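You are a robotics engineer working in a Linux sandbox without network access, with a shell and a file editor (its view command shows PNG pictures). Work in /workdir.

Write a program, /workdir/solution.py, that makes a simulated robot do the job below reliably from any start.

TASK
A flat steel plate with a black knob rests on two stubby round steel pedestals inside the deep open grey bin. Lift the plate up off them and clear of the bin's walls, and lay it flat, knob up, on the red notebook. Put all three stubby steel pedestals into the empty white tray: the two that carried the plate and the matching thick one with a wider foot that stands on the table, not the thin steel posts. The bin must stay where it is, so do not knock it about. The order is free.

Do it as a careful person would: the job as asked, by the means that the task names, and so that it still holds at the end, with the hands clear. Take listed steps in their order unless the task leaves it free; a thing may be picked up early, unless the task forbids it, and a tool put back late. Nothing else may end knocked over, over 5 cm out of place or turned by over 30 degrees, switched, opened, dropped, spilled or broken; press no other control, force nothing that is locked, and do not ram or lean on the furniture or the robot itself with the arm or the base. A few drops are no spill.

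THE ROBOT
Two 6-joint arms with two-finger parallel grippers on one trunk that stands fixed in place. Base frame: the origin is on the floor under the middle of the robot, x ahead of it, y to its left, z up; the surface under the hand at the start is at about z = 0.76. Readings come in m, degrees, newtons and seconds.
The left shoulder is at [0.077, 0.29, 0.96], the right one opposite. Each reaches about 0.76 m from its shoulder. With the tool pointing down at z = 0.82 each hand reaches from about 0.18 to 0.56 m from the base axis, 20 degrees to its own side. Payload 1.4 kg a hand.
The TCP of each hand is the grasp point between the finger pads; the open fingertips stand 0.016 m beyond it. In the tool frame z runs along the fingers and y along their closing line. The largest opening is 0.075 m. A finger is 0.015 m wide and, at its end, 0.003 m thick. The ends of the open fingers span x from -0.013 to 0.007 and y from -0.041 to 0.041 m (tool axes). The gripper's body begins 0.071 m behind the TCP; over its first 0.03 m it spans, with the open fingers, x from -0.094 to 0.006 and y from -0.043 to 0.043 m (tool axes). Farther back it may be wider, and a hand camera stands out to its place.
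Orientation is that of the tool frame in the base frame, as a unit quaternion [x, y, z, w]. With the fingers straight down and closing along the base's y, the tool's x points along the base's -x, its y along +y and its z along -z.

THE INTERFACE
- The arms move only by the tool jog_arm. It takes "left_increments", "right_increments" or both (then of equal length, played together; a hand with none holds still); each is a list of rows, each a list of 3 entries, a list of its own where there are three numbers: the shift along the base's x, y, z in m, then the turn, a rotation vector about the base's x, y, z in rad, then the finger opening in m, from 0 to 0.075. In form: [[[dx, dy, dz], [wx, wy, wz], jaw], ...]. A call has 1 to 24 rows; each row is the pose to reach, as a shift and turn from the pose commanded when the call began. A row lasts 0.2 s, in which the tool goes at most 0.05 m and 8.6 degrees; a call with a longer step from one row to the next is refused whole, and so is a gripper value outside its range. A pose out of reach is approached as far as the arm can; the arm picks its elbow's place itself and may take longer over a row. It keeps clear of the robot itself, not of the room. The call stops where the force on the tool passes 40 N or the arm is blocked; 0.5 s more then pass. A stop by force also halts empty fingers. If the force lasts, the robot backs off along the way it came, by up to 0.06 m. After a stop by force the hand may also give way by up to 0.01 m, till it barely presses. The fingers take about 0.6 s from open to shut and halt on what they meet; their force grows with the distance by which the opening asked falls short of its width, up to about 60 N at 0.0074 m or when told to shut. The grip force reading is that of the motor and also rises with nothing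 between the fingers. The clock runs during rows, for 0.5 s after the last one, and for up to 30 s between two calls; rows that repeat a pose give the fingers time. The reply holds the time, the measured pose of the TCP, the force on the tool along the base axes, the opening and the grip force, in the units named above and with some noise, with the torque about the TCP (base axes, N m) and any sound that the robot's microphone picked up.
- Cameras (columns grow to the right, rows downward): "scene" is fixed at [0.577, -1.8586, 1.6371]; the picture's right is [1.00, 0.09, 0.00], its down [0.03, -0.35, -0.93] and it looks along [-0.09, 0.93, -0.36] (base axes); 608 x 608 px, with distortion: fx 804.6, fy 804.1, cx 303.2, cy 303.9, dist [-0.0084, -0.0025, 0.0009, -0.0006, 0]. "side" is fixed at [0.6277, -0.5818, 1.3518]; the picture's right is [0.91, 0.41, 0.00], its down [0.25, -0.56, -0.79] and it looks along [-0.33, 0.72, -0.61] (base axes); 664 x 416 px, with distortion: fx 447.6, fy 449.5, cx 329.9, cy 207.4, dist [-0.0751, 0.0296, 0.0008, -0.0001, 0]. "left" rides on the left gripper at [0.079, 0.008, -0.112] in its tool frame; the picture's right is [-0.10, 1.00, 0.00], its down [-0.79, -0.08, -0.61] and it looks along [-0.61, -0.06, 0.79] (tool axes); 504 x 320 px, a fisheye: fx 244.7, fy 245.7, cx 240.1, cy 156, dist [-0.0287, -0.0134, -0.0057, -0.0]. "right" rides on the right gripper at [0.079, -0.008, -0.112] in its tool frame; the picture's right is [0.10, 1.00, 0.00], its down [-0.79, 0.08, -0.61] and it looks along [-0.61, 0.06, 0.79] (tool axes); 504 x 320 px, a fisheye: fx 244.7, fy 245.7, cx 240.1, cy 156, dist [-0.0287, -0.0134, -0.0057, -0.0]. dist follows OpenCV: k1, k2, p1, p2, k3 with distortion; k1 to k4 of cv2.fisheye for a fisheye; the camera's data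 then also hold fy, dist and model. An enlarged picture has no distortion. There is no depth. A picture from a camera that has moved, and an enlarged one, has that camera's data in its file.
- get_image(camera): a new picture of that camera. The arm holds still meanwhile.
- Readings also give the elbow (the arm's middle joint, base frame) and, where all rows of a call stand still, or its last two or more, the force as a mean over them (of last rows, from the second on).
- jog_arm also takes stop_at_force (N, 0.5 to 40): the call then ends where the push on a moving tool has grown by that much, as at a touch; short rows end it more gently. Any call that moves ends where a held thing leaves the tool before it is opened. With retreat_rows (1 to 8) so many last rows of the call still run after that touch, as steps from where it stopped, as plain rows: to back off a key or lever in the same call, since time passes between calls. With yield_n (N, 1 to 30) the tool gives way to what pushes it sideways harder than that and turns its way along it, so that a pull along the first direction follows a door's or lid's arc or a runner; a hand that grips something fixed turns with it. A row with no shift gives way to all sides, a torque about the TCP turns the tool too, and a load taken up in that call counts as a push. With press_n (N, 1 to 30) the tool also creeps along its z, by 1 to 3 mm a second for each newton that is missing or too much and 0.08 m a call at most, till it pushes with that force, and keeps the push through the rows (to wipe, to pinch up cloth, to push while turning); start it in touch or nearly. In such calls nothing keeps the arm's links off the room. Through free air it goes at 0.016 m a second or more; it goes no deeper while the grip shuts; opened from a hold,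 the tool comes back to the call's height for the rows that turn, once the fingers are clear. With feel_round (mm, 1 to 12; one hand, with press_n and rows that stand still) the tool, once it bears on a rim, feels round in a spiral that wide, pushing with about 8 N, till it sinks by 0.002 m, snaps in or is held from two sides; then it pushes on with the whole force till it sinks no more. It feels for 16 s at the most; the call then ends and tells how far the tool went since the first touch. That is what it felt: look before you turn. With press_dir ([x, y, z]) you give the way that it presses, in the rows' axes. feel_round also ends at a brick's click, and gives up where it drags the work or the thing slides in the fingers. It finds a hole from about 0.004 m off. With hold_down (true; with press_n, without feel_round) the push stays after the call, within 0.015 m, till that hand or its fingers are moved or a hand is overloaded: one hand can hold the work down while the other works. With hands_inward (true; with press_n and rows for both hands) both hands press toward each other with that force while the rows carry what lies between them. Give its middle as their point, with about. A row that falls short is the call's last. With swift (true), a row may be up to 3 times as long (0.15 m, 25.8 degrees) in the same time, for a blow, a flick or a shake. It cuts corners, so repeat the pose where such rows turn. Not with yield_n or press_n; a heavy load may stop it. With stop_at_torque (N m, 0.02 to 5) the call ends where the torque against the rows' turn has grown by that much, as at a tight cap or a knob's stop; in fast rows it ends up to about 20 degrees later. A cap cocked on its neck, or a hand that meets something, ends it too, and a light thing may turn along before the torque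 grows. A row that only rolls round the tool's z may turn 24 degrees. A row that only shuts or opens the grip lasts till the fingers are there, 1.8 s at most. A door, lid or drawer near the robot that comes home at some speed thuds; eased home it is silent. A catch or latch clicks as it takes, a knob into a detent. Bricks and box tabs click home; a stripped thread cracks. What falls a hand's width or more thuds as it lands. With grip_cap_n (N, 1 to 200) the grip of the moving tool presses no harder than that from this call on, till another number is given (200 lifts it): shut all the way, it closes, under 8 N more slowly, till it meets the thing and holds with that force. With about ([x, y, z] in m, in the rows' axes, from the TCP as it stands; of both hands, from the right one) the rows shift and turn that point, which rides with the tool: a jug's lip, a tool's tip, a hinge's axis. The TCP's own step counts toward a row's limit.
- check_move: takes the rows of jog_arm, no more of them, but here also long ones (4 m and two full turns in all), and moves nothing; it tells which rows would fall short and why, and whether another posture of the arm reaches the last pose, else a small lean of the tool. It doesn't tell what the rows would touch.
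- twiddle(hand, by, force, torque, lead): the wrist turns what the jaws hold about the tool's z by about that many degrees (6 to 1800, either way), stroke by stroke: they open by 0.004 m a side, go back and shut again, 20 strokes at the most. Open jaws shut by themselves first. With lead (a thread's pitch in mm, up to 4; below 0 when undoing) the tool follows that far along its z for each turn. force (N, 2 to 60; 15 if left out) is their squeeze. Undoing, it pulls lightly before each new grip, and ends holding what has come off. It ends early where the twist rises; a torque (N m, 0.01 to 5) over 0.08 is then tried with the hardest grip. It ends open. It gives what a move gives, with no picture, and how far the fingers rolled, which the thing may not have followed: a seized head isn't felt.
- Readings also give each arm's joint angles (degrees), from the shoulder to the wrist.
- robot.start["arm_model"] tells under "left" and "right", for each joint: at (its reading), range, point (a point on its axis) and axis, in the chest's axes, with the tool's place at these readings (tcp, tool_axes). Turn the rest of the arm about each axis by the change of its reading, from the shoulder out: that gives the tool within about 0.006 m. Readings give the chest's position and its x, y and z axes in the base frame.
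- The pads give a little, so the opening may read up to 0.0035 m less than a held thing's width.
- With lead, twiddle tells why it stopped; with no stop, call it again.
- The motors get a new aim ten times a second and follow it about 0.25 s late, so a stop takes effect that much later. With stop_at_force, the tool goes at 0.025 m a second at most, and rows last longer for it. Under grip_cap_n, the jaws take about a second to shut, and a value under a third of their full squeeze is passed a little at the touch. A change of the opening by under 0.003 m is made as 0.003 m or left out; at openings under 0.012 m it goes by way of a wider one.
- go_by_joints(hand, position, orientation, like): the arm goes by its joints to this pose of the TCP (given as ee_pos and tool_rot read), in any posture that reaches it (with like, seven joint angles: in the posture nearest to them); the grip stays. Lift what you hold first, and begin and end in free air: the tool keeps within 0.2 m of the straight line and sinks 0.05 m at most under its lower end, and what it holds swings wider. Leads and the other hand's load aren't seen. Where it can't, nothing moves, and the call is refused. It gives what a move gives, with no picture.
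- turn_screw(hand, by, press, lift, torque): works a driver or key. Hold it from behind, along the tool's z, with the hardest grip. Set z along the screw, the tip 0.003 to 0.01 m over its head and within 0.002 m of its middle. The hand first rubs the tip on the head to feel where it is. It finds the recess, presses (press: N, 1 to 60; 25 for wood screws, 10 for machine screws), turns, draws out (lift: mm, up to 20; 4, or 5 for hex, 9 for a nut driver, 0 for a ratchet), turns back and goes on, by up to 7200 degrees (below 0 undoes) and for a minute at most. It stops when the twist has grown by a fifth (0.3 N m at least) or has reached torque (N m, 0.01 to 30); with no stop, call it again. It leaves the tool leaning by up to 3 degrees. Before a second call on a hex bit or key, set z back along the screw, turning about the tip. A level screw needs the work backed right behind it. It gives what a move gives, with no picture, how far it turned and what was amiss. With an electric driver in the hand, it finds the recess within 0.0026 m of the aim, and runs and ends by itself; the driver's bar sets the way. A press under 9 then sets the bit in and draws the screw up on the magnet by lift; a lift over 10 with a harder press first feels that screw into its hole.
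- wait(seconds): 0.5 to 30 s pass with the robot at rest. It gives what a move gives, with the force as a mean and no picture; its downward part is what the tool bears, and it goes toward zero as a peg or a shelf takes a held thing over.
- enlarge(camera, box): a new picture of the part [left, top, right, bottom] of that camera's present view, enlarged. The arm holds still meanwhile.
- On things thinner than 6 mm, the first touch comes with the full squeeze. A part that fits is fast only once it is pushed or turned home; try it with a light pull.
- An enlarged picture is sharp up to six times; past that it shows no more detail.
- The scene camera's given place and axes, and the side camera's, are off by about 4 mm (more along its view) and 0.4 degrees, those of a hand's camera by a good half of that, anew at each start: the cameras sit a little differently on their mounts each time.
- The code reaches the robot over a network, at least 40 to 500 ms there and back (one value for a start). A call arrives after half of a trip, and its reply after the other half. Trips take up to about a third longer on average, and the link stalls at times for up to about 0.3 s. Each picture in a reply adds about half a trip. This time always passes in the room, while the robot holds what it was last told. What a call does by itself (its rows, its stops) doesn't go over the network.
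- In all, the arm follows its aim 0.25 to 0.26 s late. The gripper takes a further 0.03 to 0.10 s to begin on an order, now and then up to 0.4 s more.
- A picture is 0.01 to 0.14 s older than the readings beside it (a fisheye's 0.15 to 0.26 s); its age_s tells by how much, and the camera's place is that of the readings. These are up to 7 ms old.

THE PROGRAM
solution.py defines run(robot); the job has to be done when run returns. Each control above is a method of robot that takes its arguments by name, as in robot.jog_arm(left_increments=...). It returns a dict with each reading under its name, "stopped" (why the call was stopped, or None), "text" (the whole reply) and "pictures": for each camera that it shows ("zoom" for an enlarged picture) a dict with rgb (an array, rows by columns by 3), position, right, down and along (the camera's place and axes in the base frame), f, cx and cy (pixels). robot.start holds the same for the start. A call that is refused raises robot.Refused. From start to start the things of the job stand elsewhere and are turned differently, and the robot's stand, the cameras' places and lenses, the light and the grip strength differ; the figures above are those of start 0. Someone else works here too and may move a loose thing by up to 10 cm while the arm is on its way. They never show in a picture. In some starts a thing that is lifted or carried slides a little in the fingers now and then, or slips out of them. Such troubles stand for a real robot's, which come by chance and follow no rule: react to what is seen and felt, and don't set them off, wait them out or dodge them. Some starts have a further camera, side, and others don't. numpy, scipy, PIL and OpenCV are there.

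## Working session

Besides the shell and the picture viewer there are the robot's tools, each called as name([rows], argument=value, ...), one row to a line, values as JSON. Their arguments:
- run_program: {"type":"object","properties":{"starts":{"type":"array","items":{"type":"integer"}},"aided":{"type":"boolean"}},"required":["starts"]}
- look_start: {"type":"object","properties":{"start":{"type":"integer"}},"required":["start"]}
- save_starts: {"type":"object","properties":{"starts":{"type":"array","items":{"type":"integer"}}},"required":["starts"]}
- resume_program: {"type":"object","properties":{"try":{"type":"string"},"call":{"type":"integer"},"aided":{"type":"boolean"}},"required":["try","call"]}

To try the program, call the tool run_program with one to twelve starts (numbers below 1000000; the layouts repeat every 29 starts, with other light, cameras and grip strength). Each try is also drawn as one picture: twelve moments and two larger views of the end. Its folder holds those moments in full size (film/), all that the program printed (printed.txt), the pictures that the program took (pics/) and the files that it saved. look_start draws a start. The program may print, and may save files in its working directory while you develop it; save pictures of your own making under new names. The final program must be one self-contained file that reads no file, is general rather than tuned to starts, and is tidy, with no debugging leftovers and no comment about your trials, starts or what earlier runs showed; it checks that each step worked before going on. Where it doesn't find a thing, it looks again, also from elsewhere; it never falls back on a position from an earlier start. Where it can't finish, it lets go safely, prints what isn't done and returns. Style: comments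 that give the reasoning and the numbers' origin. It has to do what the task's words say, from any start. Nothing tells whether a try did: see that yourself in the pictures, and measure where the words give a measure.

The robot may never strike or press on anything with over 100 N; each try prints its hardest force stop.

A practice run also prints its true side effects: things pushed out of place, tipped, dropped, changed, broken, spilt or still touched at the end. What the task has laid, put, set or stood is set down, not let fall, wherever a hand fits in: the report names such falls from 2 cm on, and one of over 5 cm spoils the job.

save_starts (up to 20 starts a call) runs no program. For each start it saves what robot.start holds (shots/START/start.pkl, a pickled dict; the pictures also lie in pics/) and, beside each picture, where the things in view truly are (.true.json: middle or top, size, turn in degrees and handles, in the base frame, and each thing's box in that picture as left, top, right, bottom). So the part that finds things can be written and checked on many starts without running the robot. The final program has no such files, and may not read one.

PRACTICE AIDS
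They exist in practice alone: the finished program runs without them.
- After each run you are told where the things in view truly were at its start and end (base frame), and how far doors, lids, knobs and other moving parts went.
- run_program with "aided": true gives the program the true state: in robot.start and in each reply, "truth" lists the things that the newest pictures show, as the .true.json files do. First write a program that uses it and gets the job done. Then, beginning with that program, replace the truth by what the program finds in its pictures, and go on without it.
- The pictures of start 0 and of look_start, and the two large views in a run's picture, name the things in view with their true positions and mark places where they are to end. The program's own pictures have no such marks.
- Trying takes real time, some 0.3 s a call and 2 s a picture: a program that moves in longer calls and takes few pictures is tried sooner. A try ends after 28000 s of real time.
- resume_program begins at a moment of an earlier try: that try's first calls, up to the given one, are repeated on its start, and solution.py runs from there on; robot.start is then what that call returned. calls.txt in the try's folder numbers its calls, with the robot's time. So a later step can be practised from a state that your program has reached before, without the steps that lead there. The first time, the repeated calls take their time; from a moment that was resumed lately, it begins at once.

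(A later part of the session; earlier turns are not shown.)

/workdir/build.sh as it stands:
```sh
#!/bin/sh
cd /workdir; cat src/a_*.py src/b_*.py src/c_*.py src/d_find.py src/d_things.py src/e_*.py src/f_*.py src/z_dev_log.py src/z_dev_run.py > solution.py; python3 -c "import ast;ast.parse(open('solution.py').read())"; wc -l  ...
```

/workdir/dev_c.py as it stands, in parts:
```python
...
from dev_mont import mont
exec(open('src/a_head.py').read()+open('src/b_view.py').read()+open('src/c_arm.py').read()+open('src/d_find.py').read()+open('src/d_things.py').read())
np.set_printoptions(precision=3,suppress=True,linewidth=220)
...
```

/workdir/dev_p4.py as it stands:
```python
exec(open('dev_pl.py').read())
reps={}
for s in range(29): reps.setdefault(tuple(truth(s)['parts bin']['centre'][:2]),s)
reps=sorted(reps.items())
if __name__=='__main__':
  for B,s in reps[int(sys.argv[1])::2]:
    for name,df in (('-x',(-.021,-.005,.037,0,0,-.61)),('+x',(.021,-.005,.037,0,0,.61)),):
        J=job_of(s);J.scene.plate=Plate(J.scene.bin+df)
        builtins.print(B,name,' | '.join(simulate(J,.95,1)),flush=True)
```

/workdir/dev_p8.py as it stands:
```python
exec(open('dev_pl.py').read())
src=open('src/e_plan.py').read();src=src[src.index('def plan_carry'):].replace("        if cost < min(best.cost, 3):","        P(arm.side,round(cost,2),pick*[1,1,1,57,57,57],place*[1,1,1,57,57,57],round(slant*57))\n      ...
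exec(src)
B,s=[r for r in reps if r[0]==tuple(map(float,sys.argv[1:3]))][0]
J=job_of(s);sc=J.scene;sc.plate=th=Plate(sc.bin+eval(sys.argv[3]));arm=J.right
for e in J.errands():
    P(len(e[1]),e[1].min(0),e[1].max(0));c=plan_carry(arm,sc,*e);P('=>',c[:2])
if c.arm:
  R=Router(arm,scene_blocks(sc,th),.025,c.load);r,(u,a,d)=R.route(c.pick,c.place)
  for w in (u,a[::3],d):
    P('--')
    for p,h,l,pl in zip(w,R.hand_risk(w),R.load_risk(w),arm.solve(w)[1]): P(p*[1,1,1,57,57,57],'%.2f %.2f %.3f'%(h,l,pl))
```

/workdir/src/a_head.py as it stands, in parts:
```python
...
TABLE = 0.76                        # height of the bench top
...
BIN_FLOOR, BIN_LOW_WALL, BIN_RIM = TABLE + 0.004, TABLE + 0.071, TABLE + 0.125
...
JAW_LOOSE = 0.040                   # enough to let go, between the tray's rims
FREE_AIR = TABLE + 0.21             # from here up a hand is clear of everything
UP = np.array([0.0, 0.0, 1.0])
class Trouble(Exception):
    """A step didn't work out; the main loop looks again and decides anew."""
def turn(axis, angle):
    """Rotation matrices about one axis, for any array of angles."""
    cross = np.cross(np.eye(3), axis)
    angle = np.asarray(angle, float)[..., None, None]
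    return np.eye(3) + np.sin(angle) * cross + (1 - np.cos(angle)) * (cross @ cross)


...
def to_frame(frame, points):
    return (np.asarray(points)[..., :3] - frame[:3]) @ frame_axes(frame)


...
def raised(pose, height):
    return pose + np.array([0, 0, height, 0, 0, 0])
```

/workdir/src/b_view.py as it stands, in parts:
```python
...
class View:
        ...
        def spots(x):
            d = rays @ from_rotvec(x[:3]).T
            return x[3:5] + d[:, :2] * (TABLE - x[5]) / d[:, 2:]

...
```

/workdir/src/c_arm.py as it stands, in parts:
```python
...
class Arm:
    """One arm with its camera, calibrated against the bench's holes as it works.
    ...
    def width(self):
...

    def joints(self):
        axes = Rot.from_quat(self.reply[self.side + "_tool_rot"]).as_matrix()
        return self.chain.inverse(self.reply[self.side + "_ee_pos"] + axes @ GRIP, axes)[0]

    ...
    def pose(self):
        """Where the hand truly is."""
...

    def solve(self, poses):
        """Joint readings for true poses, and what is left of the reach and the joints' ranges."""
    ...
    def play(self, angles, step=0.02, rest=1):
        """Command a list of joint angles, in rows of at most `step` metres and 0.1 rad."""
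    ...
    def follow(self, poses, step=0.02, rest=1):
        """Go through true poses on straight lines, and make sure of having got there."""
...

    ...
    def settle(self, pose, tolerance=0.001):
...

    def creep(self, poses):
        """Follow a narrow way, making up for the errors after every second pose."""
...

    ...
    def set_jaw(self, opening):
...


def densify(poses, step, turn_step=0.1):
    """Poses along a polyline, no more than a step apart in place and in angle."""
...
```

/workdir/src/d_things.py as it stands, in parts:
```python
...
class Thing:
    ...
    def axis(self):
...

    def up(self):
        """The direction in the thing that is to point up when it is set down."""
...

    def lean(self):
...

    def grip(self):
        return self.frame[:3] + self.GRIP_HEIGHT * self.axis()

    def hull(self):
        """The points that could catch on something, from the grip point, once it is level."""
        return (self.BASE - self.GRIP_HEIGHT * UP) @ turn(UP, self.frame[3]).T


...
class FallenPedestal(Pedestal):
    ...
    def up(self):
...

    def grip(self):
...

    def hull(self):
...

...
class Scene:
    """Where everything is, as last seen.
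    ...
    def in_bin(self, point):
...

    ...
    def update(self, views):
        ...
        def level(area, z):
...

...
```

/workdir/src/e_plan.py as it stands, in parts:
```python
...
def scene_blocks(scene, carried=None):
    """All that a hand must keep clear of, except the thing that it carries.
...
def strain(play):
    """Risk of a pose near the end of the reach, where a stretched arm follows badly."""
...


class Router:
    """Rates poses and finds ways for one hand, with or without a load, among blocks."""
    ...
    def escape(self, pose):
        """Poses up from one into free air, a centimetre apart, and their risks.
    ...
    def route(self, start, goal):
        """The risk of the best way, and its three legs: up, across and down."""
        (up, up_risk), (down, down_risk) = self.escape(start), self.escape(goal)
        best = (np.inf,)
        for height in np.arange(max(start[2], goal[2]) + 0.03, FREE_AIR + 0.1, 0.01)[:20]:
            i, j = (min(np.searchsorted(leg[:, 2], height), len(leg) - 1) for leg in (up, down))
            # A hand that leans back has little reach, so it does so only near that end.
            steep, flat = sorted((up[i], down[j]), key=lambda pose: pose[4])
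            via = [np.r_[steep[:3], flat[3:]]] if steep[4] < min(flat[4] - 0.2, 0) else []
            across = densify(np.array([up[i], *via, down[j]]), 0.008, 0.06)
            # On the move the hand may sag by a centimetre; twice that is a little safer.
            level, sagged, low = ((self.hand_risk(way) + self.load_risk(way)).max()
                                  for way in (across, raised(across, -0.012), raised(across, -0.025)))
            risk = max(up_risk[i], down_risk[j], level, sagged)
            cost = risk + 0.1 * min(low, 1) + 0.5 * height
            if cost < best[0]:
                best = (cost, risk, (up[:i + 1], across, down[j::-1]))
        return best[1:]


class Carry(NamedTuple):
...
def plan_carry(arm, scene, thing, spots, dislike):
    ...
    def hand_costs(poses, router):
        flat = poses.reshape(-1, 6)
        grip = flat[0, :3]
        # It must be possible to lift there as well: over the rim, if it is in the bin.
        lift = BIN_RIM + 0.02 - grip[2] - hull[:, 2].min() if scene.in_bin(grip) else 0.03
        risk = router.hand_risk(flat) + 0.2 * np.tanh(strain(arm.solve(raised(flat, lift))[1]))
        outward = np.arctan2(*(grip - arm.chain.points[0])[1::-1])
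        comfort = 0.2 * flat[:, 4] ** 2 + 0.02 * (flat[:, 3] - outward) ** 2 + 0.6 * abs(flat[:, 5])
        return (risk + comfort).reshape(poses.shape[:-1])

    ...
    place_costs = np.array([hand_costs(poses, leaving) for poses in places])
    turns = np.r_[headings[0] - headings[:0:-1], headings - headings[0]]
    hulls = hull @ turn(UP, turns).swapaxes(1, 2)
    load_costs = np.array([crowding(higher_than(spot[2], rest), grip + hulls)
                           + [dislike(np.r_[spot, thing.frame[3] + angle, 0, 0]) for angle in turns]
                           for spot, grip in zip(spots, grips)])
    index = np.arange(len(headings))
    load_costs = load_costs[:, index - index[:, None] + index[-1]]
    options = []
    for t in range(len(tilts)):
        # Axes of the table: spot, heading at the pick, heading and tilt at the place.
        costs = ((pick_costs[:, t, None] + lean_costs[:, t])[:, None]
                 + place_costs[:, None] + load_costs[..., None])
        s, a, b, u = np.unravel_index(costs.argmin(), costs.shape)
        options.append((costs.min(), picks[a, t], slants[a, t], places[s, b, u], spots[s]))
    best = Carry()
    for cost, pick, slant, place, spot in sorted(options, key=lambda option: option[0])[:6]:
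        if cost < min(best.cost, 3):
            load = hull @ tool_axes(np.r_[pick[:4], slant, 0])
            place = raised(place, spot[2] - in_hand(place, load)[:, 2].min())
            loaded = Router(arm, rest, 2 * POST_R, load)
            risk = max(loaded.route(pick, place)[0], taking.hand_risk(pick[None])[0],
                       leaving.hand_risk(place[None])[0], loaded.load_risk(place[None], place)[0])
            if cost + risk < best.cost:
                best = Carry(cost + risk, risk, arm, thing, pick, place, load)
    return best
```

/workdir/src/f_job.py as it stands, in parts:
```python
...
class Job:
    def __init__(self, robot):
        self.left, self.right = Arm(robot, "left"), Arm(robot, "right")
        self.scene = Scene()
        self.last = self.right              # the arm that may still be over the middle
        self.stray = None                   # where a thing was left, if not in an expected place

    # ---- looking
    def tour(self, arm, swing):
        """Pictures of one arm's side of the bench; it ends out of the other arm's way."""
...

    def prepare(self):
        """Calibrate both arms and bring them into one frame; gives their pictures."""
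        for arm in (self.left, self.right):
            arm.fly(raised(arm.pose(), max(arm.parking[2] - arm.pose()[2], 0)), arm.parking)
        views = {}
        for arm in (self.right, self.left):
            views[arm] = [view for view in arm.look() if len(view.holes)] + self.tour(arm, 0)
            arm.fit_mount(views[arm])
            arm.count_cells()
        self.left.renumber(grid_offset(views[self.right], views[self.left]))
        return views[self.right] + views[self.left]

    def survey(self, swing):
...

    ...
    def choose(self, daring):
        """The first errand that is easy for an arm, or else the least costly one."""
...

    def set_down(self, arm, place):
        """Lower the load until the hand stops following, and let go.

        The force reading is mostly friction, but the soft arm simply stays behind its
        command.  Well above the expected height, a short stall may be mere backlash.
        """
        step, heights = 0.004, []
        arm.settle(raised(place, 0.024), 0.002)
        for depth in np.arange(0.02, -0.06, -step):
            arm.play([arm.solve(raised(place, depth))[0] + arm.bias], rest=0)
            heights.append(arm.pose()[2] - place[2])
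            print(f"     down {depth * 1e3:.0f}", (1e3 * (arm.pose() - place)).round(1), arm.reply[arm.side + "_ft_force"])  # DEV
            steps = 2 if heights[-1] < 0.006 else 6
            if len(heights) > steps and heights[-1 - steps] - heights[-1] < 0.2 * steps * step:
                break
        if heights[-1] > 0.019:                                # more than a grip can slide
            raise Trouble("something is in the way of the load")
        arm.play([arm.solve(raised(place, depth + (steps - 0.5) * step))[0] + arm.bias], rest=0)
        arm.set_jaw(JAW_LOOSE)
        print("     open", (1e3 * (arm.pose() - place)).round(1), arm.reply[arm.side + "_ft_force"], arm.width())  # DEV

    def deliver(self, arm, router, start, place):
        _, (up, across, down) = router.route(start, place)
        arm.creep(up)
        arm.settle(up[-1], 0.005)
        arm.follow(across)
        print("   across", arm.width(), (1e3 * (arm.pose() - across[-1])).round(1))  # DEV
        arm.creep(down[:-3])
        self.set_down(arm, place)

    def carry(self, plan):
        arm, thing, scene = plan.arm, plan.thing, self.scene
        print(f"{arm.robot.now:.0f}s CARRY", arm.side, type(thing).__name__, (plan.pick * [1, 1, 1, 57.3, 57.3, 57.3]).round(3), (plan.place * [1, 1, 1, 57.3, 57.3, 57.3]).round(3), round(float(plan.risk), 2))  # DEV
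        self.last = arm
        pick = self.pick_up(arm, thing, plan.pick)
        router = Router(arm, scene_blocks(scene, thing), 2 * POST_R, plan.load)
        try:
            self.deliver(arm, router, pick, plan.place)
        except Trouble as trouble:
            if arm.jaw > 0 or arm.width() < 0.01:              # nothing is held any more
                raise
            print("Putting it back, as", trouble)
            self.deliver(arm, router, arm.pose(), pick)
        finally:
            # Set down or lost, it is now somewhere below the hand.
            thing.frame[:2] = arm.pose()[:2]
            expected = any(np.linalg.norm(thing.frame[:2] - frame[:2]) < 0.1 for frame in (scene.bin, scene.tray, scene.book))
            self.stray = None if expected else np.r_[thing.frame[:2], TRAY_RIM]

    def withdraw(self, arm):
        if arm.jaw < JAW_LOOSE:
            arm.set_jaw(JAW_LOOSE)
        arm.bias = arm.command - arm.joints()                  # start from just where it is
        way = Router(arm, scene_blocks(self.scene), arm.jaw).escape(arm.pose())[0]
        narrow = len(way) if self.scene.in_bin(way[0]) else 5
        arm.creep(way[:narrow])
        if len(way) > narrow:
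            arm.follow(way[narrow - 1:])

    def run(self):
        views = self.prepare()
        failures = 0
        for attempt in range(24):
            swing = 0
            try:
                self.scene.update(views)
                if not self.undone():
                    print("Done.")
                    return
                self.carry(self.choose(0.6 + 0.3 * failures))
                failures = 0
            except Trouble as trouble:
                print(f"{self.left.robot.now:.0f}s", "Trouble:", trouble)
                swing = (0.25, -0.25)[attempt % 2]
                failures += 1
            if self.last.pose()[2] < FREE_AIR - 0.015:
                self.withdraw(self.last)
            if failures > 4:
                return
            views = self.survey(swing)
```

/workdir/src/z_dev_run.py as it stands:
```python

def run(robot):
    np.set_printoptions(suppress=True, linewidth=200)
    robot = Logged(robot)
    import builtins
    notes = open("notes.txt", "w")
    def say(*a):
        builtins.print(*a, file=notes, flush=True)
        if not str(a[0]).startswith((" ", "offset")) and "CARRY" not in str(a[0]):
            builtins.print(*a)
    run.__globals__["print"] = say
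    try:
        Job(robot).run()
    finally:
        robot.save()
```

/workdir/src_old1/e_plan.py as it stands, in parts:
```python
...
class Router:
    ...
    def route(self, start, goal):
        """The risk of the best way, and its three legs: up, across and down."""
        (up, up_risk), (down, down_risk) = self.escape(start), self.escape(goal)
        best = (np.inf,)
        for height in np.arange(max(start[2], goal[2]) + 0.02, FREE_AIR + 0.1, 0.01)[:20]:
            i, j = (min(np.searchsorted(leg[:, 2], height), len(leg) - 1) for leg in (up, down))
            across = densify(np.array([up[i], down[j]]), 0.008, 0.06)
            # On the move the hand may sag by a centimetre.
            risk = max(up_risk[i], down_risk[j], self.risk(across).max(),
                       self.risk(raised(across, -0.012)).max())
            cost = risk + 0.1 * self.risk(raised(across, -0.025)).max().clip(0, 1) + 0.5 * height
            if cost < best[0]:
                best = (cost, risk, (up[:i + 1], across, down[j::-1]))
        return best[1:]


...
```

```bash
cd /workdir; python3 - <<'E'
p='src/e_plan.py';s=open(p).read()
s=s.replace('''            # A hand that leans back has little reach, so it does so only near that end.
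            steep, flat = sorted((up[i], down[j]), key=lambda pose: pose[4])
            via = [np.r_[steep[:3], flat[3:]]] if steep[4] < min(flat[4] - 0.2, 0) else []
            across = densify(np.array([up[i], *via, down[j]]), 0.008, 0.06)
''','''            across = densify(np.array([up[i], down[j]]), 0.008, 0.06)
''')
s=s.replace('''        # It must be possible to lift there as well: over the rim, if it is in the bin.
        lift = BIN_RIM + 0.02 - grip[2] - hull[:, 2].min() if scene.in_bin(grip) else 0.03
''','''        # It must be possible to lift there as well: over the rim, if it is in the bin.
        high = scene.in_bin(grip) or thing.lean() > 0
        lift = BIN_RIM + 0.02 + 0.06 * thing.lean() - grip[2] - hull[:, 2].min() if high else 0.03
''')
s=s.replace("0.2 * np.tanh(strain(arm.solve(raised(flat, lift))[1]))","(0.2 + thing.lean()) * np.tanh(strain(arm.solve(raised(flat, lift))[1]))")
open(p,'w').write(s)
E
export OMP_NUM_THREADS=1 OPENBLAS_NUM_THREADS=1; (timeout 500 python3 dev_p4.py 0 > /tmp/p4_0.txt 2>&1 &) ; timeout 500 python3 dev_p4.py 1 > /tmp/p4_1.txt 2>&1; sleep 25; cat /tmp/p4_0.txt /tmp/p4_1.txt | cut -c1-220 | sort -k3;  python3 dev_p8.py .55 -.15 "(-.021,-.005,.037,0,0,-.61)" | tail -n +9 | grep -v "0.0. 0.0. "
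```

```text
(0.45, -0.15) +x FAIL
(0.45, -0.2) +x FAIL
(0.45, -0.1) +x lpl t28>48 h0>-5 3.48/0.94
(0.5, -0.1) +x rpl t28>48 h0>-10 2.33/0.87
(0.55, -0.1) +x rpl t28>48 h0>-10 2.99/0.91
(0.55, -0.2) +x rpl t28>48 h0>-15 2.35/0.87
(0.55, -0.15) +x rpl t28>48 h0>-15 2.54/0.87
(0.5, -0.15) +x rpl t28>48 h0>-20 2.32/0.87
(0.5, -0.2) +x rpl t28>48 h0>-20 2.32/0.87
(0.55, -0.1) -x FAIL
(0.55, -0.15) -x FAIL
(0.55, -0.2) -x FAIL
(0.45, -0.1) -x rpl t12>-20 h0>-90 0.25/0.08
(0.45, -0.15) -x rpl t12>-20 h0>-95 0.29/0.11
(0.45, -0.2) -x rpl t12>-20 h0>85 0.36/0.16
(0.5, -0.1) -x rpl t16>-16 h0>-95 0.55/0.22
(0.5, -0.2) -x rpl t16>-16 h0>85 0.84/0.50
(0.5, -0.15) -x rpl t16>-16 h0>85 0.89/0.55
24 [ 0.475 -0.45   0.76 ] [ 0.55  -0.325  0.76 ]
right 0.4 [ 0.516 -0.155  0.815  0.    15.917  0.   ] [  0.5    -0.425   0.782  94.51  -15.917   0.   ] -19
      risk 6.0858387701658865 0.10718333405343794 0.017855642961317426 0.016294605968777392 2.2799778688284427e-10
right 0.55 [ 0.516 -0.155  0.816  0.    11.938  7.98 ] [  0.5    -0.425   0.782  94.51  -19.897   0.   ] -23
      risk 9.366119700094055 0.04039773932452096 0.004928123641528007 0.016134156099470196 2.3218063582852727e-10
right 0.91 [ 0.516 -0.155  0.815  0.    19.897  0.   ] [  0.5    -0.425   0.782  94.51  -15.917   0.   ] -15
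      risk 6.066076434943544 0.34361568470163606 0.013518272879017433 0.02612861987111235 1.6943673113861695e-10
right 2.99 [ 0.516 -0.155  0.816 29.845  7.959  7.98 ] [   0.5     -0.4      0.782 -119.381  -23.876    0.   ] -25
      risk 6.336622723915427 0.22315818959766187 0.004092368269846844 0.027553774867491006 0.0004525445048147293
right 3.98 [  0.516  -0.155   0.818  19.897  47.752 -23.94 ] [ 0.475 -0.4    0.782 19.897 11.938  0.   ] 15
right 4.14 [ 0.516 -0.155  0.816 14.923 23.876  7.98 ] [  0.5    -0.425   0.782  99.484 -11.938   0.   ] -11
=> (np.float64(6.486770528714224), np.float64(6.0858387701658865))
--
[ 0.516 -0.155  0.815  0.    15.917  0.   ] 0.20 0.73 0.072
[ 0.516 -0.155  0.825  0.    15.917  0.   ] 0.11 0.63 0.070
--
[ 0.524 -0.179  0.916  8.339 15.707  0.   ] 0.00 3.05 0.038
[ 0.522 -0.203  0.917 16.678 12.647  0.   ] 0.01 3.06 0.033
[ 0.519 -0.226  0.918 25.017  9.586  0.   ] 0.02 3.51 0.026
[ 0.517 -0.25   0.919 33.356  6.526  0.   ] 0.05 6.00 0.020
[ 0.515 -0.274  0.919 41.695  3.465  0.   ] 0.10 1.09 0.016
[ 0.512 -0.298  0.92  50.034  0.405  0.   ] 0.55 0.11 0.006
[ 0.51  -0.322  0.921 58.374 -2.656  0.   ] 0.98 0.01 0.002
[ 0.508 -0.346  0.922 66.713 -5.716  0.   ] 0.46 0.00 0.007
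--
[  0.5    -0.425   0.785  94.51  -15.917   0.   ] 0.02 0.29 0.061
```

```bash
cd /workdir; python3 - <<'E'
p='src/e_plan.py';s=open(p).read()
s=s.replace('''        high = scene.in_bin(grip) or thing.lean() > 0
        lift = BIN_RIM + 0.02 + 0.06 * thing.lean() - grip[2] - hull[:, 2].min() if high else 0.03
''','''        lift = BIN_RIM + 0.02 - grip[2] - hull[:, 2].min() if scene.in_bin(grip) else 0.03
''')
s=s.replace("(0.2 + thing.lean()) * np.tanh(","0.2 * np.tanh(")
a=s.index("    options = []\n");b=s.index("        if cost < min(best.cost, 3):")
s=s[:a]+'''    options = []
    for t, u in np.ndindex(len(tilts), len(tilts)):
        # Axes of the table: spot, heading at the pick, heading at the place.
        costs = (pick_costs[:, t] + lean_costs[:, t, u])[:, None] + place_costs[:, None, :, u] + load_costs
        s, a, b = np.unravel_index(costs.argmin(), costs.shape)
        options.append((costs.min(), picks[a, t], slants[a, t], places[s, b, u], spots[s]))
    best = Carry()
    for cost, pick, slant, place, spot in sorted(options, key=lambda option: option[0])[:6 + int(30 * thing.lean())]:
'''+s[b:]
open(p,'w').write(s)
E
export OMP_NUM_THREADS=1 OPENBLAS_NUM_THREADS=1; time ( (timeout 500 python3 dev_p4.py 0 > /tmp/p4_0.txt 2>&1 &) ; timeout 500 python3 dev_p4.py 1 > /tmp/p4_1.txt 2>&1); sleep 35; cat /tmp/p4_0.txt /tmp/p4_1.txt | cut -c1-220 | sort -k3
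```

```text
(0.45, -0.15) +x FAIL
(0.45, -0.2) +x FAIL
(0.5, -0.15) +x FAIL
(0.5, -0.2) +x FAIL
(0.45, -0.1) +x lpl t28>48 h0>-5 2.87/0.94
(0.5, -0.1) +x rpl t28>48 h0>-10 2.32/0.87
(0.55, -0.1) +x rpl t28>48 h0>-10 2.38/0.87
(0.55, -0.2) +x rpl t28>48 h0>-15 2.32/0.87
(0.55, -0.15) +x rpl t28>48 h0>-15 2.33/0.87
(0.55, -0.1) -x rpl t12>-12 h0>0 0.48/0.05
(0.5, -0.2) -x rpl t12>-16 h0>0 0.22/0.05
(0.45, -0.2) -x rpl t12>-20 h0>-85 0.20/0.05
(0.45, -0.1) -x rpl t12>-20 h0>0 0.18/0.05
(0.45, -0.15) -x rpl t12>-20 h0>0 0.18/0.05
(0.5, -0.1) -x rpl t12>-20 h0>0 0.19/0.05
(0.5, -0.15) -x rpl t12>-20 h0>0 0.20/0.05
(0.55, -0.15) -x rpl t12>-8 h0>0 0.51/0.05
(0.55, -0.2) -x rpl t12>-8 h0>0 0.52/0.05
real	1m56.985s
user	1m55.655s
sys	0m0.399s
```

```bash
cd /workdir; python3 dev_p8.py .5 -.15 "(.021,-.005,.037,0,0,.61)" | grep -A200 "^24" | grep -v "0.0. 0.0. " | head -50
```

```text
24 [ 0.425 -0.45   0.76 ] [ 0.5   -0.325  0.76 ]
right 1.24 [ 0.534 -0.155  0.815  0.    15.917  0.   ] [  0.475  -0.45    0.782 -19.897  47.752   0.   ] 51
      risk 0.9222333635835602 0.9222333635835602 0.002190126583410422 0.02668113635340261 1.2261431552132755e-08
right 1.27 [ 0.534 -0.155  0.815  0.    15.917  0.   ] [  0.475  -0.45    0.782 -19.897  43.773   0.   ] 51
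      risk 0.9222333635835602 0.9222333635835602 0.0008505966995159039 0.010362364353800434 8.647912367489029e-09
right 1.31 [ 0.534 -0.155  0.815  0.    19.897  0.   ] [  0.475  -0.45    0.782 -19.897  47.752   0.   ] 55
      risk 0.5851236811032112 0.5851236811032112 0.0008259407003631831 0.010062143219409769 8.647912367489029e-09
right 1.36 [ 0.534 -0.155  0.815  0.    15.917  0.   ] [  0.475  -0.45    0.782 -19.897  39.794   0.   ] 51
      risk 0.9222333635835602 0.9222333635835602 0.0003357423719868376 0.004090169447896048 6.091375949544686e-09
right 1.4 [ 0.534 -0.155  0.815  0.    19.897  0.   ] [  0.475  -0.45    0.782 -19.897  43.773   0.   ] 55
      risk 0.5851236811032112 0.5851236811032112 0.00033225357907042385 0.00404772721426339 6.091375949544686e-09
right 1.45 [ 0.534 -0.155  0.815  0.    27.855  0.   ] [  0.475  -0.45    0.782 -19.897  47.752   0.   ] 63
      risk 0.16871194473151588 0.16871194473151588 0.00013112948566258722 0.0015974803941789142 4.417969241589674e-09
right 1.52 [ 0.534 -0.155  0.815  0.    15.917  0.   ] [  0.475  -0.45    0.782 -19.897  35.814   0.   ] 51
      risk 0.9222333635835602 0.9222333635835602 0.0001352936601915803 0.001648210236606774 4.417969241589674e-09
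right 1.56 [ 0.534 -0.155  0.815  0.    19.897  0.   ] [  0.475  -0.45    0.782 -19.897  39.794   0.   ] 55
      risk 0.5851236811032112 0.5851236811032112 0.0001364598883113392 0.0016624177838125112 4.417969241589674e-09
right 1.57 [ 0.534 -0.155  0.815  0.     7.959  0.   ] [  0.475  -0.45    0.782 -19.897  39.794   0.   ] 43
      risk 0.9456720666281 0.9456720666281 0.0022791561222841603 0.027765732261798303 1.2261431552132755e-08
right 1.59 [ 0.534 -0.155  0.815  0.     7.959  0.   ] [  0.475  -0.45    0.782 -19.897  43.773   0.   ] 43
      risk 0.9456720666281 0.9456720666281 0.0036245773097401237 0.04415629059295698 1.692556117779103e-08
right 1.6 [ 0.534 -0.155  0.815  0.     7.959  0.   ] [  0.475  -0.45    0.782 -19.897  35.814   0.   ] 43
      risk 0.9456720666281 0.9456720666281 0.0008521698842289461 0.010381529122401093 8.647912367489029e-09
right 1.63 [ 0.534 -0.155  0.815  0.     7.959  0.   ] [  0.475  -0.45    0.782 -19.897  47.752   0.   ] 43
      risk 0.9456720666281 0.9456720666281 0.0013074731799048536 0.01592823678079179 2.23508290844867e-08
right 1.68 [ 0.534 -0.155  0.815  0.    27.855  0.   ] [  0.475  -0.45    0.782 -19.897  43.773   0.   ] 63
      risk 0.16871194473151588 0.16871194473151588 5.7362708835385025e-05 0.0006988294789653754 3.3844606816876915e-09
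right 1.7 [ 0.534 -0.155  0.815  0.     7.959  0.   ] [  0.475  -0.45    0.782 -19.897  31.835   0.   ] 43
      risk 0.9456720666281 0.9456720666281 0.00032381714087078255 0.00394489017631479 6.091375949544686e-09
right 1.74 [ 0.534 -0.155  0.815  0.    15.917  0.   ] [  0.475  -0.45    0.782 -19.897  31.835   0.   ] 51
      risk 0.9222333635835602 0.9222333635835602 5.59062097543492e-05 0.0006810749866165392 3.3844606816876915e-09
right 1.78 [ 0.534 -0.155  0.815  0.    19.897  0.   ] [  0.475  -0.45    0.782 -19.897  35.814   0.   ] 55
      risk 0.5851236811032112 0.5851236811032112 5.746965375138155e-05 0.0007001219347920048 3.3844606816876915e-09
right 1.86 [ 0.534 -0.155  0.815  0.     7.959  0.   ] [  0.475  -0.45    0.782 -19.897  27.855   0.   ] 43
      risk 0.9456720666281 0.9456720666281 0.00012564360846499049 0.0015306480459338202 4.417969241589674e-09
right 1.97 [ 0.534 -0.155  0.815  0.    27.855  0.   ] [  0.475  -0.45    0.782 -19.897  39.794   0.   ] 63
      risk 0.16871194473151588 0.16871194473151588 2.5840139553049665e-05 0.00031479646304363387 2.7588640841892356e-09
right 2.03 [ 0.534 -0.155  0.815  0.    15.917  0.   ] [  0.475  -0.45    0.782 -19.897  27.855   0.   ] 51
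      risk 0.9222333635835602 0.9222333635835602 2.37920950011371e-05 0.0002898445936114546 2.7588640841892356e-09
right 2.07 [ 0.534 -0.155  0.815  0.    19.897  0.   ] [  0.475  -0.45    0.782 -19.897  31.835   0.   ] 55
      risk 0.5851236811032112 0.5851236811032112 2.4922357359010923e-05 0.00030361524403036197 2.7588640841892356e-09
right 2.08 [ 0.534 -0.155  0.815  0.     7.959  0.   ] [  0.475  -0.45    0.782 -19.897  23.876   0.   ] 43
      risk 0.9456720666281 0.9456720666281 5.001025103824036e-05 0.0006092409526394318 3.3844606816876915e-09
right 2.12 [  0.534  -0.155   0.817   4.974  23.876 -15.96 ] [  0.475  -0.45    0.782 -19.897  47.752   0.   ] 60
      risk 0.6154374939684232 0.6154374939684232 0.00015918214413233265 0.00193923084290231 1.337806440875677e-08
right 2.31 [  0.534  -0.155   0.817   4.974  23.876 -15.96 ] [  0.475  -0.45    0.782 -19.897  43.773   0.   ] 60
right 2.32 [ 0.534 -0.155  0.815  0.    27.855  0.   ] [  0.475  -0.45    0.782 -19.897  35.814   0.   ] 63
=> (np.float64(2.253454402706322), np.float64(1.0144979963036593))
--
[ 0.534 -0.155  0.815  0.    15.917  0.   ] 1.01 0.73 0.056
```

```bash
cd /workdir; python3 - <<'E'
p='src/d_things.py';s=open(p).read()
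s=s.replace('''        return self.frame[:3] + self.GRIP_HEIGHT * self.axis()

    def hull(self):
        """The points that could catch on something, from the grip point, once it is level."""
        return (self.BASE - self.GRIP_HEIGHT * UP) @ turn(UP, self.frame[3]).T
''','''        """What leans does so towards a wall, so it is taken a few millimetres from there."""
        return self.frame[:3] + (self.GRIP_HEIGHT - 0.008) * self.axis() + 0.008 * UP

    def hull(self):
        """The points that could catch on something, from the grip point, once it is level."""
        return (self.BASE - to_frame(self.frame, self.grip())) @ turn(UP, self.frame[3]).T
''')
open(p,'w').write(s)
E
export OMP_NUM_THREADS=1 OPENBLAS_NUM_THREADS=1; (timeout 500 python3 dev_p4.py 0 > /tmp/p4_0.txt 2>&1 &) ; timeout 500 python3 dev_p4.py 1 > /tmp/p4_1.txt 2>&1; sleep 25; cat /tmp/p4_0.txt /tmp/p4_1.txt | cut -c1-220 | sort -k3
```

```text
(0.5, -0.1) +x rpl t28>48 h0>-10 1.24/0.31
(0.45, -0.1) +x rpl t28>48 h0>-15 1.24/0.31
(0.55, -0.15) +x rpl t28>48 h0>-15 1.24/0.31
(0.55, -0.2) +x rpl t28>48 h0>-15 1.24/0.31
(0.45, -0.15) +x rpl t28>48 h0>-20 1.24/0.31
(0.45, -0.2) +x rpl t28>48 h0>-20 1.24/0.31
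(0.5, -0.15) +x rpl t28>48 h0>-20 1.24/0.31
(0.5, -0.2) +x rpl t28>48 h0>-20 1.24/0.31
(0.5, -0.2) -x rpl t12>-16 h0>0 0.18/0.03
(0.45, -0.2) -x rpl t12>-20 h0>-85 0.16/0.03
(0.45, -0.1) -x rpl t12>-20 h0>0 0.15/0.03
(0.45, -0.15) -x rpl t12>-20 h0>0 0.15/0.03
(0.5, -0.1) -x rpl t12>-20 h0>0 0.15/0.03
(0.5, -0.15) -x rpl t12>-20 h0>0 0.16/0.03
(0.55, -0.15) -x rpl t16>-8 h0>0 0.36/0.06
(0.55, -0.2) -x rpl t16>-8 h0>0 0.38/0.06
```

```bash
cd /workdir; python3 - <<'E'
p='src/f_job.py';s=open(p).read()
a=s.index("    def withdraw(self, arm):")
s=s[:a]+'''    def withdraw(self, arm):
        """Let go, on whatever lies below if something is still held, and rise into free air."""
        if arm.holds():
            self.set_down(arm, raised(arm.pose(), -0.024), depth=arm.pose()[2] - TABLE, anywhere=True)
        if arm.jaw < JAW_LOOSE:
            arm.set_jaw(JAW_LOOSE)
        if arm.pose()[2] < FREE_AIR - 0.015:
            arm.bias = arm.command - arm.joints()              # start from just where it is
            way = Router(arm, scene_blocks(self.scene), arm.jaw).escape(arm.pose())[0]
            narrow = len(way) if self.scene.in_bin(way[0]) else 5
            arm.creep(way[:narrow])
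            if len(way) > narrow:
                arm.follow(way[narrow - 1:])

    def run(self):
        """Look, do the next thing, and look again, till the pictures show the job done."""
        undone, failures = ["nothing has been moved"], 0
        for _ in range(25):                                    # five times what it takes if all goes well
            # After a failure it looks from other sides, and accepts less room round the hand.
            swing, daring = (0, 0.25, -0.25, 0.5, -0.5, 0)[failures], min(0.6 + 0.15 * failures, 0.95)
            try:
                if self.last is None:
                    views = self.prepare(swing)
                else:
                    self.withdraw(self.last)
                    views = self.survey(swing)
                self.scene.update(views)
                undone = self.undone()
                if not undone:
                    print("Done: the plate lies on the notebook and three pedestals are in the tray.")
                    return
                self.carry(self.choose(daring))
                failures = 0
            except (Trouble, self.robot.Refused) as trouble:
                print(f"{self.robot.now:.0f}s", end=" ")  # DEV
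                print(f"Trouble: {trouble}.")
                failures += 1
                if failures > 5:
                    break
        try:
            if self.last is not None:
                self.withdraw(self.last)
        except (Trouble, self.robot.Refused) as trouble:
            undone.append(f"the hand could not be taken clear, as {trouble}")
        print("Not done, as last seen:", "; ".join(undone) + ".")
'''
s=s.replace('''        self.left, self.right = Arm(robot, "left"), Arm(robot, "right")
        self.scene = Scene()
        self.last = self.right              # the arm that may still be over the middle
''','''        self.robot = robot
        self.left, self.right = Arm(robot, "left"), Arm(robot, "right")
        self.scene = Scene()
        self.last = None                    # the arm that worked last, once both are calibrated
''')
s=s.replace("def prepare(self):","def prepare(self, swing):").replace("+ self.tour(arm, 0)\n","""+ self.tour(arm, swing)
            if len(arm.sightings) < 3:
                raise Trouble(f"the {arm.side} camera doesn't show the bench well enough")
""")
s=s.replace('''        return views[self.right] + views[self.left]
''','''        self.last = self.right
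        return views[self.right] + views[self.left]
''')
s=s.replace("if arm.jaw > 0 or arm.width() < 0.01:              # nothing is held any more","if not arm.holds():")
a=s.index("    def set_down(self, arm, place):");b=s.index("    def deliver(")
s=s[:a]+'''    def lower(self, arm, place, reach):
        """Go down from 24 mm above a pose till the hand stops following; gives its height there.

        The force reading is mostly friction, but the soft arm simply stays behind its
        command.  Well above the expected height, a short stall may be mere backlash.
        """
        step, heights = 0.004, []
        arm.settle(raised(place, 0.024), 0.002)
        for level in np.arange(0.02, -reach, -step):
            arm.play([arm.solve(raised(place, level))[0] + arm.bias], rest=0)
            heights.append(arm.pose()[2] - place[2])
            print(f"     down {level * 1e3:.0f}", (1e3 * (arm.pose() - place)).round(1), arm.reply[arm.side + "_ft_force"])  # DEV
            steps = 2 if abs(heights[-1]) < 0.006 else 6
            if len(heights) > steps and heights[-1 - steps] - heights[-1] < 0.2 * steps * step:
                break
        # Take back the push, or the hand would spring down as the fingers open.
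        arm.play([arm.solve(raised(place, level + (steps - 0.5) * step))[0] + arm.bias], rest=0)
        return heights[-1]

'''+s[b:]
s=s.replace('''        self.set_down(arm, place)
''','''        if self.lower(arm, place, 0.06) > 0.019:               # more than a grip can slide
            raise Trouble("something is in the way of the load")
        arm.set_jaw(JAW_LOOSE)
        print("     open", (1e3 * (arm.pose() - place)).round(1), arm.reply[arm.side + "_ft_force"], arm.width())  # DEV
''')
s=s.replace("self.set_down(arm, raised(arm.pose(), -0.024), depth=arm.pose()[2] - TABLE, anywhere=True)","self.lower(arm, raised(arm.pose(), -0.024), arm.pose()[2] - TABLE)")
open(p,'w').write(s)
p='src/c_arm.py';s=open(p).read()
s=s.replace('''    def joints(self):
''','''    def holds(self):
        return self.jaw == 0 and self.width() > 0.01

    def joints(self):
''')
open(p,'w').write(s)
p='src/z_dev_run.py';s=open(p).read()
s=s.replace('def say(*a):','def say(*a, **k):').replace('builtins.print(*a, file=notes, flush=True)','builtins.print(*a, file=notes, flush=True, **k)').replace('builtins.print(*a)','builtins.print(*a, **k)')
open(p,'w').write(s)
E
./build.sh; cat > dev_n.sh <<'E'
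#!/bin/sh
# short digest of runs' notes
for d in "$@"; do echo "== $d"; grep -E "CARRY|Trouble|Putting|hover|grip|open|Done|Not done" $d/notes.txt | sed 's/  */ /g; s/\.00[0-9]//g' | cut -c1-150; done
E
chmod +x dev_n.sh
```

```text
1417 solution.py
```

run_program(starts=[4,5,7,8,9,10], aided=true)

```text
start 4: the program ran to its end; ended at 625 s after 388 calls; force stops 0; side effects: none; picture: runs/011_start4/film.png
truly, at the start (base frame, m): bath lid middle [0.5, -0.155, 0.816], turned -90.0 degrees; notebook middle [0.504, 0.267, 0.766], turned 43.0 degrees; drying tray top [0.528, 0.045, 0.761], turned 6.0 degrees; tall pedestal middle [0.371, -0.055, 0.779], turned 9.0 degrees; parts bin middle [0.5, -0.15, 0.822], turned 0.0 degrees; long optical post middle [0.66, -0.17, 0.803], turned -90.0 degrees; short optical post middle [0.66, -0.21, 0.791], turned -90.0 degrees; drying tray middle [0.528, 0.045, 0.769], turned 6.0 degrees; post rack middle [0.66, -0.23, 0.773], turned -90.0 degrees; upper mirror knob middle [0.667, -0.382, 0.862], turned to 0.0 degrees (shut 0.0, open 120.0); thumbscrew middle [0.658, -0.063, 0.775], turned -90.0 degrees; lower mirror knob middle [0.691, -0.358, 0.828], turned to 0.0 degrees (shut 0.0, open 120.0); thumbscrew middle [0.682, -0.086, 0.775], turned -90.0 degrees; screw tray middle [0.67, -0.05, 0.771], turned -90.0 degrees; thumbscrew middle [0.658, -0.017, 0.775], turned -90.0 degrees; thumbscrew middle [0.682, -0.04, 0.775], turned -90.0 degrees
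truly, at the end (base frame, m): bath lid middle [0.508, 0.27, 0.787], turned 135.0 degrees; notebook middle [0.504, 0.267, 0.766], turned 43.0 degrees; drying tray top [0.528, 0.045, 0.761], turned 6.0 degrees; tall pedestal middle [0.492, 0.045, 0.783], turned -170.0 degrees; tall pedestal middle [0.533, 0.043, 0.783], turned 103.0 degrees; upper mirror knob middle [0.667, -0.382, 0.862], turned to 0.0 degrees (shut 0.0, open 120.0); parts bin middle [0.5, -0.15, 0.822], turned 0.0 degrees; cured mirror middle [0.633, -0.55, 0.768], turned -98.0 degrees
truly, parts that move: upper mirror knob turns from 0 (shut) to 120 (open) degrees: 0 at the start, 0 to 0 on the way, 0 at the end; lower mirror knob turns from 0 (shut) to 120 (open) degrees: 0 at the start, 0 to 0 on the way, 0 at the end
373s Trouble: the right arm stopped in row 4 (right hand): the held thing left the tool; the commanded pose is now the measured one.
Done: the plate lies on the notebook and three pedestals are in the tray.

start 5: the program ran to its end; ended at 534 s after 305 calls; force stops 0; side effects: none; picture: runs/011_start5/film.png
truly, at the start (base frame, m): bath lid middle [0.55, -0.155, 0.816], turned -90.0 degrees; notebook middle [0.564, 0.248, 0.766], turned -24.0 degrees; drying tray top [0.56, 0.05, 0.761], turned 0.0 degrees; tall pedestal middle [0.421, -0.004, 0.779], turned -8.0 degrees; parts bin middle [0.55, -0.15, 0.822], turned 0.0 degrees; drying tray middle [0.56, 0.05, 0.769], turned 0.0 degrees; long optical post middle [0.71, -0.17, 0.803], turned -90.0 degrees; post rack middle [0.71, -0.23, 0.773], turned -90.0 degrees; upper mirror knob middle [0.717, -0.382, 0.862], turned to 0.0 degrees (shut 0.0, open 120.0); thumbscrew middle [0.708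, -0.063, 0.775], turned -90.0 degrees; lid middle [0.735, 0.235, 0.943], turned -90.0 degrees; thumbscrew middle [0.732, -0.086, 0.775], turned -90.0 degrees; screw tray middle [0.72, -0.05, 0.771], turned -90.0 degrees; thumbscrew middle [0.708, -0.017, 0.775], turned -90.0 degrees; lid middle [0.72, 0.06, 0.81], turned -90.0 degrees
truly, at the end (base frame, m): bath lid middle [0.572, 0.247, 0.787], turned -115.0 degrees; notebook middle [0.564, 0.248, 0.766], turned -24.0 degrees; tall pedestal middle [0.563, 0.063, 0.783], turned -165.0 degrees; drying tray top [0.56, 0.05, 0.761], turned 0.0 degrees; tall pedestal middle [0.522, 0.055, 0.783], turned -157.0 degrees; tall pedestal middle [0.606, 0.047, 0.783], turned 21.0 degrees
truly, parts that move: upper mirror knob turns from 0 (shut) to 120 (open) degrees: 0 at the start, 0 to 0 on the way, 0 at the end; lower mirror knob turns from 0 (shut) to 120 (open) degrees: 0 at the start, 0 to 0 on the way, 0 at the end
Done: the plate lies on the notebook and three pedestals are in the tray.

start 7: the program ran to its end; ended at 1122 s after 557 calls; force stops 0; side effects: none; picture: runs/011_start7/film.png
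truly, at the start (base frame, m): bath lid middle [0.5, -0.155, 0.816], turned -90.0 degrees; notebook middle [0.441, 0.283, 0.766], turned -27.0 degrees; drying tray top [0.51, 0.05, 0.761], turned 0.0 degrees; tall pedestal middle [0.398, 0.014, 0.779], turned -6.0 degrees; parts bin middle [0.5, -0.15, 0.822], turned 0.0 degrees; drying tray middle [0.51, 0.05, 0.769], turned 0.0 degrees; long optical post middle [0.66, -0.17, 0.803], turned -90.0 degrees; short optical post middle [0.66, -0.21, 0.791], turned -90.0 degrees; post rack middle [0.66, -0.23, 0.773], turned -90.0 degrees; thumbscrew middle [0.658, -0.063, 0.775], turned -90.0 degrees; upper mirror knob middle [0.667, -0.382, 0.862], turned to 0.0 degrees (shut 0.0, open 120.0); thumbscrew middle [0.682, -0.086, 0.775], turned -90.0 degrees; screw tray middle [0.67, -0.05, 0.771], turned -90.0 degrees; thumbscrew middle [0.658, -0.017, 0.775], turned -90.0 degrees; lid middle [0.685, 0.235, 0.943], turned -90.0 degrees; lower mirror knob middle [0.691, -0.358, 0.828], turned to 0.0 degrees (shut 0.0, open 120.0)
truly, at the end (base frame, m): bath lid middle [0.45, 0.28, 0.787], turned -115.0 degrees; notebook middle [0.441, 0.283, 0.766], turned -27.0 degrees; tall pedestal middle [0.553, 0.062, 0.778], turned 117.0 degrees; drying tray top [0.511, 0.05, 0.761], turned 0.0 degrees; tall pedestal middle [0.513, 0.05, 0.783], turned -160.0 degrees; tall pedestal middle [0.466, 0.049, 0.783], turned -25.0 degrees; parts bin middle [0.499, -0.15, 0.822], turned 0.0 degrees; upper mirror knob middle [0.667, -0.382, 0.862], turned to 0.0 degrees (shut 0.0, open 120.0); short optical post middle [0.66, -0.21, 0.791], turned -90.0 degrees; long optical post middle [0.66, -0.17, 0.803], turned -90.0 degrees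; lower mirror knob middle [0.691, -0.358, 0.828], turned to 0.0 degrees (shut 0.0, open 120.0); post rack middle [0.66, -0.23, 0.773], turned -90.0 degrees; drying tray middle [0.511, 0.05, 0.769], turned 0.0 degrees; cured mirror middle [0.633, -0.55, 0.768], turned -98.0 degrees; thumbscrew middle [0.658, -0.063, 0.775], turned -90.0 degrees
truly, parts that move: upper mirror knob turns from 0 (shut) to 120 (open) degrees: 0 at the start, 0 to 0 on the way, 0 at the end; lower mirror knob turns from 0 (shut) to 120 (open) degrees: 0 at the start, 0 to 0 on the way, 0 at the end
403s Trouble: the right arm stopped in row 1 (right hand): the held thing left the tool; the commanded pose is now the measured one.
538s Trouble: there is no safe way to go on.
584s Trouble: there is no safe way to go on.
852s Trouble: there is no safe way to go on.
896s Trouble: there is no safe way to go on.
943s Trouble: there is no safe way to go on.
989s Trouble: there is no safe way to go on.
1056s Trouble: the pedestal is no longer there.
1116s Trouble: the pedestal is no longer there.
Not done, as last seen: 1 of the pedestals are not in the tray.

start 8: the program ran to its end; ended at 775 s after 417 calls; force stops 0; side effects: none; picture: runs/011_start8/film.png
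truly, at the start (base frame, m): bath lid middle [0.55, -0.205, 0.816], turned -90.0 degrees; notebook middle [0.569, 0.294, 0.766], turned -83.0 degrees; drying tray top [0.56, 0.0, 0.761], turned 0.0 degrees; tall pedestal middle [0.453, -0.044, 0.779], turned 161.0 degrees; drying tray middle [0.56, 0.0, 0.769], turned 0.0 degrees; parts bin middle [0.55, -0.2, 0.822], turned 0.0 degrees
truly, at the end (base frame, m): bath lid middle [0.571, 0.289, 0.787], turned 1.0 degrees; notebook middle [0.569, 0.294, 0.766], turned -83.0 degrees; tall pedestal middle [0.567, 0.004, 0.783], turned -146.0 degrees; drying tray top [0.56, 0.0, 0.761], turned 0.0 degrees; tall pedestal middle [0.611, 0.014, 0.783], turned -144.0 degrees; tall pedestal middle [0.523, -0.004, 0.783], turned -179.0 degrees; parts bin middle [0.55, -0.2, 0.822], turned 0.0 degrees
truly, parts that move: upper mirror knob turns from 0 (shut) to 120 (open) degrees: 0 at the start, 0 to 0 on the way, 0 at the end; lower mirror knob turns from 0 (shut) to 120 (open) degrees: 0 at the start, 0 to 0 on the way, 0 at the end
248s Trouble: the pedestal is no longer there.
485s Trouble: there is no safe way to go on.
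533s Trouble: there is no safe way to go on.
581s Trouble: there is no safe way to go on.
627s Trouble: there is no safe way to go on.
Done: the plate lies on the notebook and three pedestals are in the tray.

start 9: the program ran to its end; ended at 581 s after 374 calls; force stops 0; side effects: pedestal on the floor; picture: runs/011_start9/film.png
truly, at the start (base frame, m): bath lid middle [0.45, -0.205, 0.816], turned -90.0 degrees; notebook middle [0.381, 0.279, 0.766], turned -90.0 degrees; drying tray top [0.452, -0.01, 0.761], turned 0.0 degrees; tall pedestal middle [0.317, -0.109, 0.779], turned 31.0 degrees; parts bin middle [0.45, -0.2, 0.822], turned 0.0 degrees; drying tray middle [0.452, -0.01, 0.769], turned 0.0 degrees; long optical post middle [0.61, -0.22, 0.803], turned -90.0 degrees; short optical post middle [0.61, -0.26, 0.791], turned -90.0 degrees; post rack middle [0.61, -0.28, 0.773], turned -90.0 degrees; thumbscrew middle [0.608, -0.113, 0.775], turned -90.0 degrees; upper mirror knob middle [0.617, -0.432, 0.862], turned to 0.0 degrees (shut 0.0, open 120.0); thumbscrew middle [0.632, -0.136, 0.775], turned -90.0 degrees; screw tray middle [0.62, -0.1, 0.771], turned -90.0 degrees; thumbscrew middle [0.608, -0.067, 0.775], turned -90.0 degrees; lower mirror knob middle [0.641, -0.408, 0.828], turned to 0.0 degrees (shut 0.0, open 120.0); thumbscrew middle [0.632, -0.09, 0.775], turned -90.0 degrees
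truly, at the end (base frame, m): bath lid middle [0.383, 0.277, 0.787], turned 180.0 degrees; notebook middle [0.381, 0.279, 0.766], turned -90.0 degrees; tall pedestal middle [0.706, 0.23, 0.014], turned -71.0 degrees; drying tray top [0.452, -0.01, 0.761], turned 0.0 degrees; tall pedestal middle [0.453, -0.011, 0.783], turned -165.0 degrees; tall pedestal middle [0.411, -0.014, 0.783], turned 152.0 degrees; drying tray middle [0.452, -0.01, 0.769], turned 0.0 degrees; parts bin middle [0.45, -0.2, 0.822], turned 0.0 degrees; crystal jar middle [0.62, 0.01, 0.786], turned -90.0 degrees; lid middle [0.62, 0.01, 0.81], turned -90.0 degrees; thumbscrew middle [0.608, -0.067, 0.775], turned -90.0 degrees; thumbscrew middle [0.608, -0.113, 0.775], turned -90.0 degrees; lab beaker middle [0.635, 0.09, 0.807], turned -90.0 degrees; screw tray middle [0.62, -0.1, 0.771], turned -90.0 degrees; thumbscrew middle [0.632, -0.09, 0.775], turned -90.0 degrees; deionised water bottle middle [0.635, 0.185, 0.854], turned -90.0 degrees
truly, parts that move: upper mirror knob turns from 0 (shut) to 120 (open) degrees: 0 at the start, 0 to 0 on the way, 0 at the end; lower mirror knob turns from 0 (shut) to 120 (open) degrees: 0 at the start, 0 to 0 on the way, 0 at the end
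329s Trouble: the pedestal is no longer there.
Putting it back, as the right arm is held back
525s Trouble: the right arm is held back.
572s Trouble: the right arm is held back.
574s Trouble: the right arm is held back.
576s Trouble: the right arm is held back.
578s Trouble: the right arm is held back.
580s Trouble: the right arm is held back.
Not done, as last seen: 1 of the pedestals are not in the tray; the hand could not be taken clear, as the right arm is held back.

start 10: the program ran to its end; ended at 395 s after 260 calls; force stops 0; side effects: none; picture: runs/011_start10/film.png
truly, at the start (base frame, m): bath lid middle [0.5, -0.155, 0.816], turned -90.0 degrees; notebook middle [0.45, 0.247, 0.766], turned 131.0 degrees; tall pedestal middle [0.5, -0.2, 0.783], turned -90.0 degrees; drying tray top [0.51, 0.05, 0.761], turned 0.0 degrees; tall pedestal middle [0.375, 0.068, 0.779], turned 57.0 degrees; drying tray middle [0.51, 0.05, 0.769], turned 0.0 degrees; parts bin middle [0.5, -0.15, 0.822], turned 0.0 degrees; lid middle [0.685, 0.235, 0.943], turned -90.0 degrees; lid middle [0.67, 0.06, 0.81], turned -90.0 degrees; deionised water bottle middle [0.685, 0.235, 0.854], turned -90.0 degrees; lab beaker middle [0.685, 0.14, 0.807], turned -90.0 degrees; crystal jar middle [0.67, 0.06, 0.786], turned -90.0 degrees; upper mirror knob middle [0.667, -0.382, 0.862], turned to 0.0 degrees (shut 0.0, open 120.0); cured mirror middle [0.633, -0.55, 0.768], turned -98.0 degrees; doubling crystal middle [0.67, 0.06, 0.769], turned -70.0 degrees; thumbscrew middle [0.658, -0.017, 0.775], turned -90.0 degrees
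truly, at the end (base frame, m): bath lid middle [0.449, 0.248, 0.787], turned -135.0 degrees; notebook middle [0.45, 0.247, 0.766], turned 131.0 degrees; tall pedestal middle [0.467, 0.052, 0.783], turned -180.0 degrees; drying tray top [0.51, 0.05, 0.761], turned 0.0 degrees; tall pedestal middle [0.512, 0.05, 0.783], turned -160.0 degrees; tall pedestal middle [0.558, 0.048, 0.783], turned 102.0 degrees; upper mirror knob middle [0.667, -0.382, 0.862], turned to 0.0 degrees (shut 0.0, open 120.0); parts bin middle [0.5, -0.15, 0.822], turned 0.0 degrees; cured mirror middle [0.633, -0.55, 0.768], turned -98.0 degrees
truly, parts that move: upper mirror knob turns from 0 (shut) to 120 (open) degrees: 0 at the start, 0 to 0 on the way, 0 at the end; lower mirror knob turns from 0 (shut) to 120 (open) degrees: 0 at the start, 0 to 0 on the way, 0 at the end
Done: the plate lies on the notebook and three pedestals are in the tray.
```

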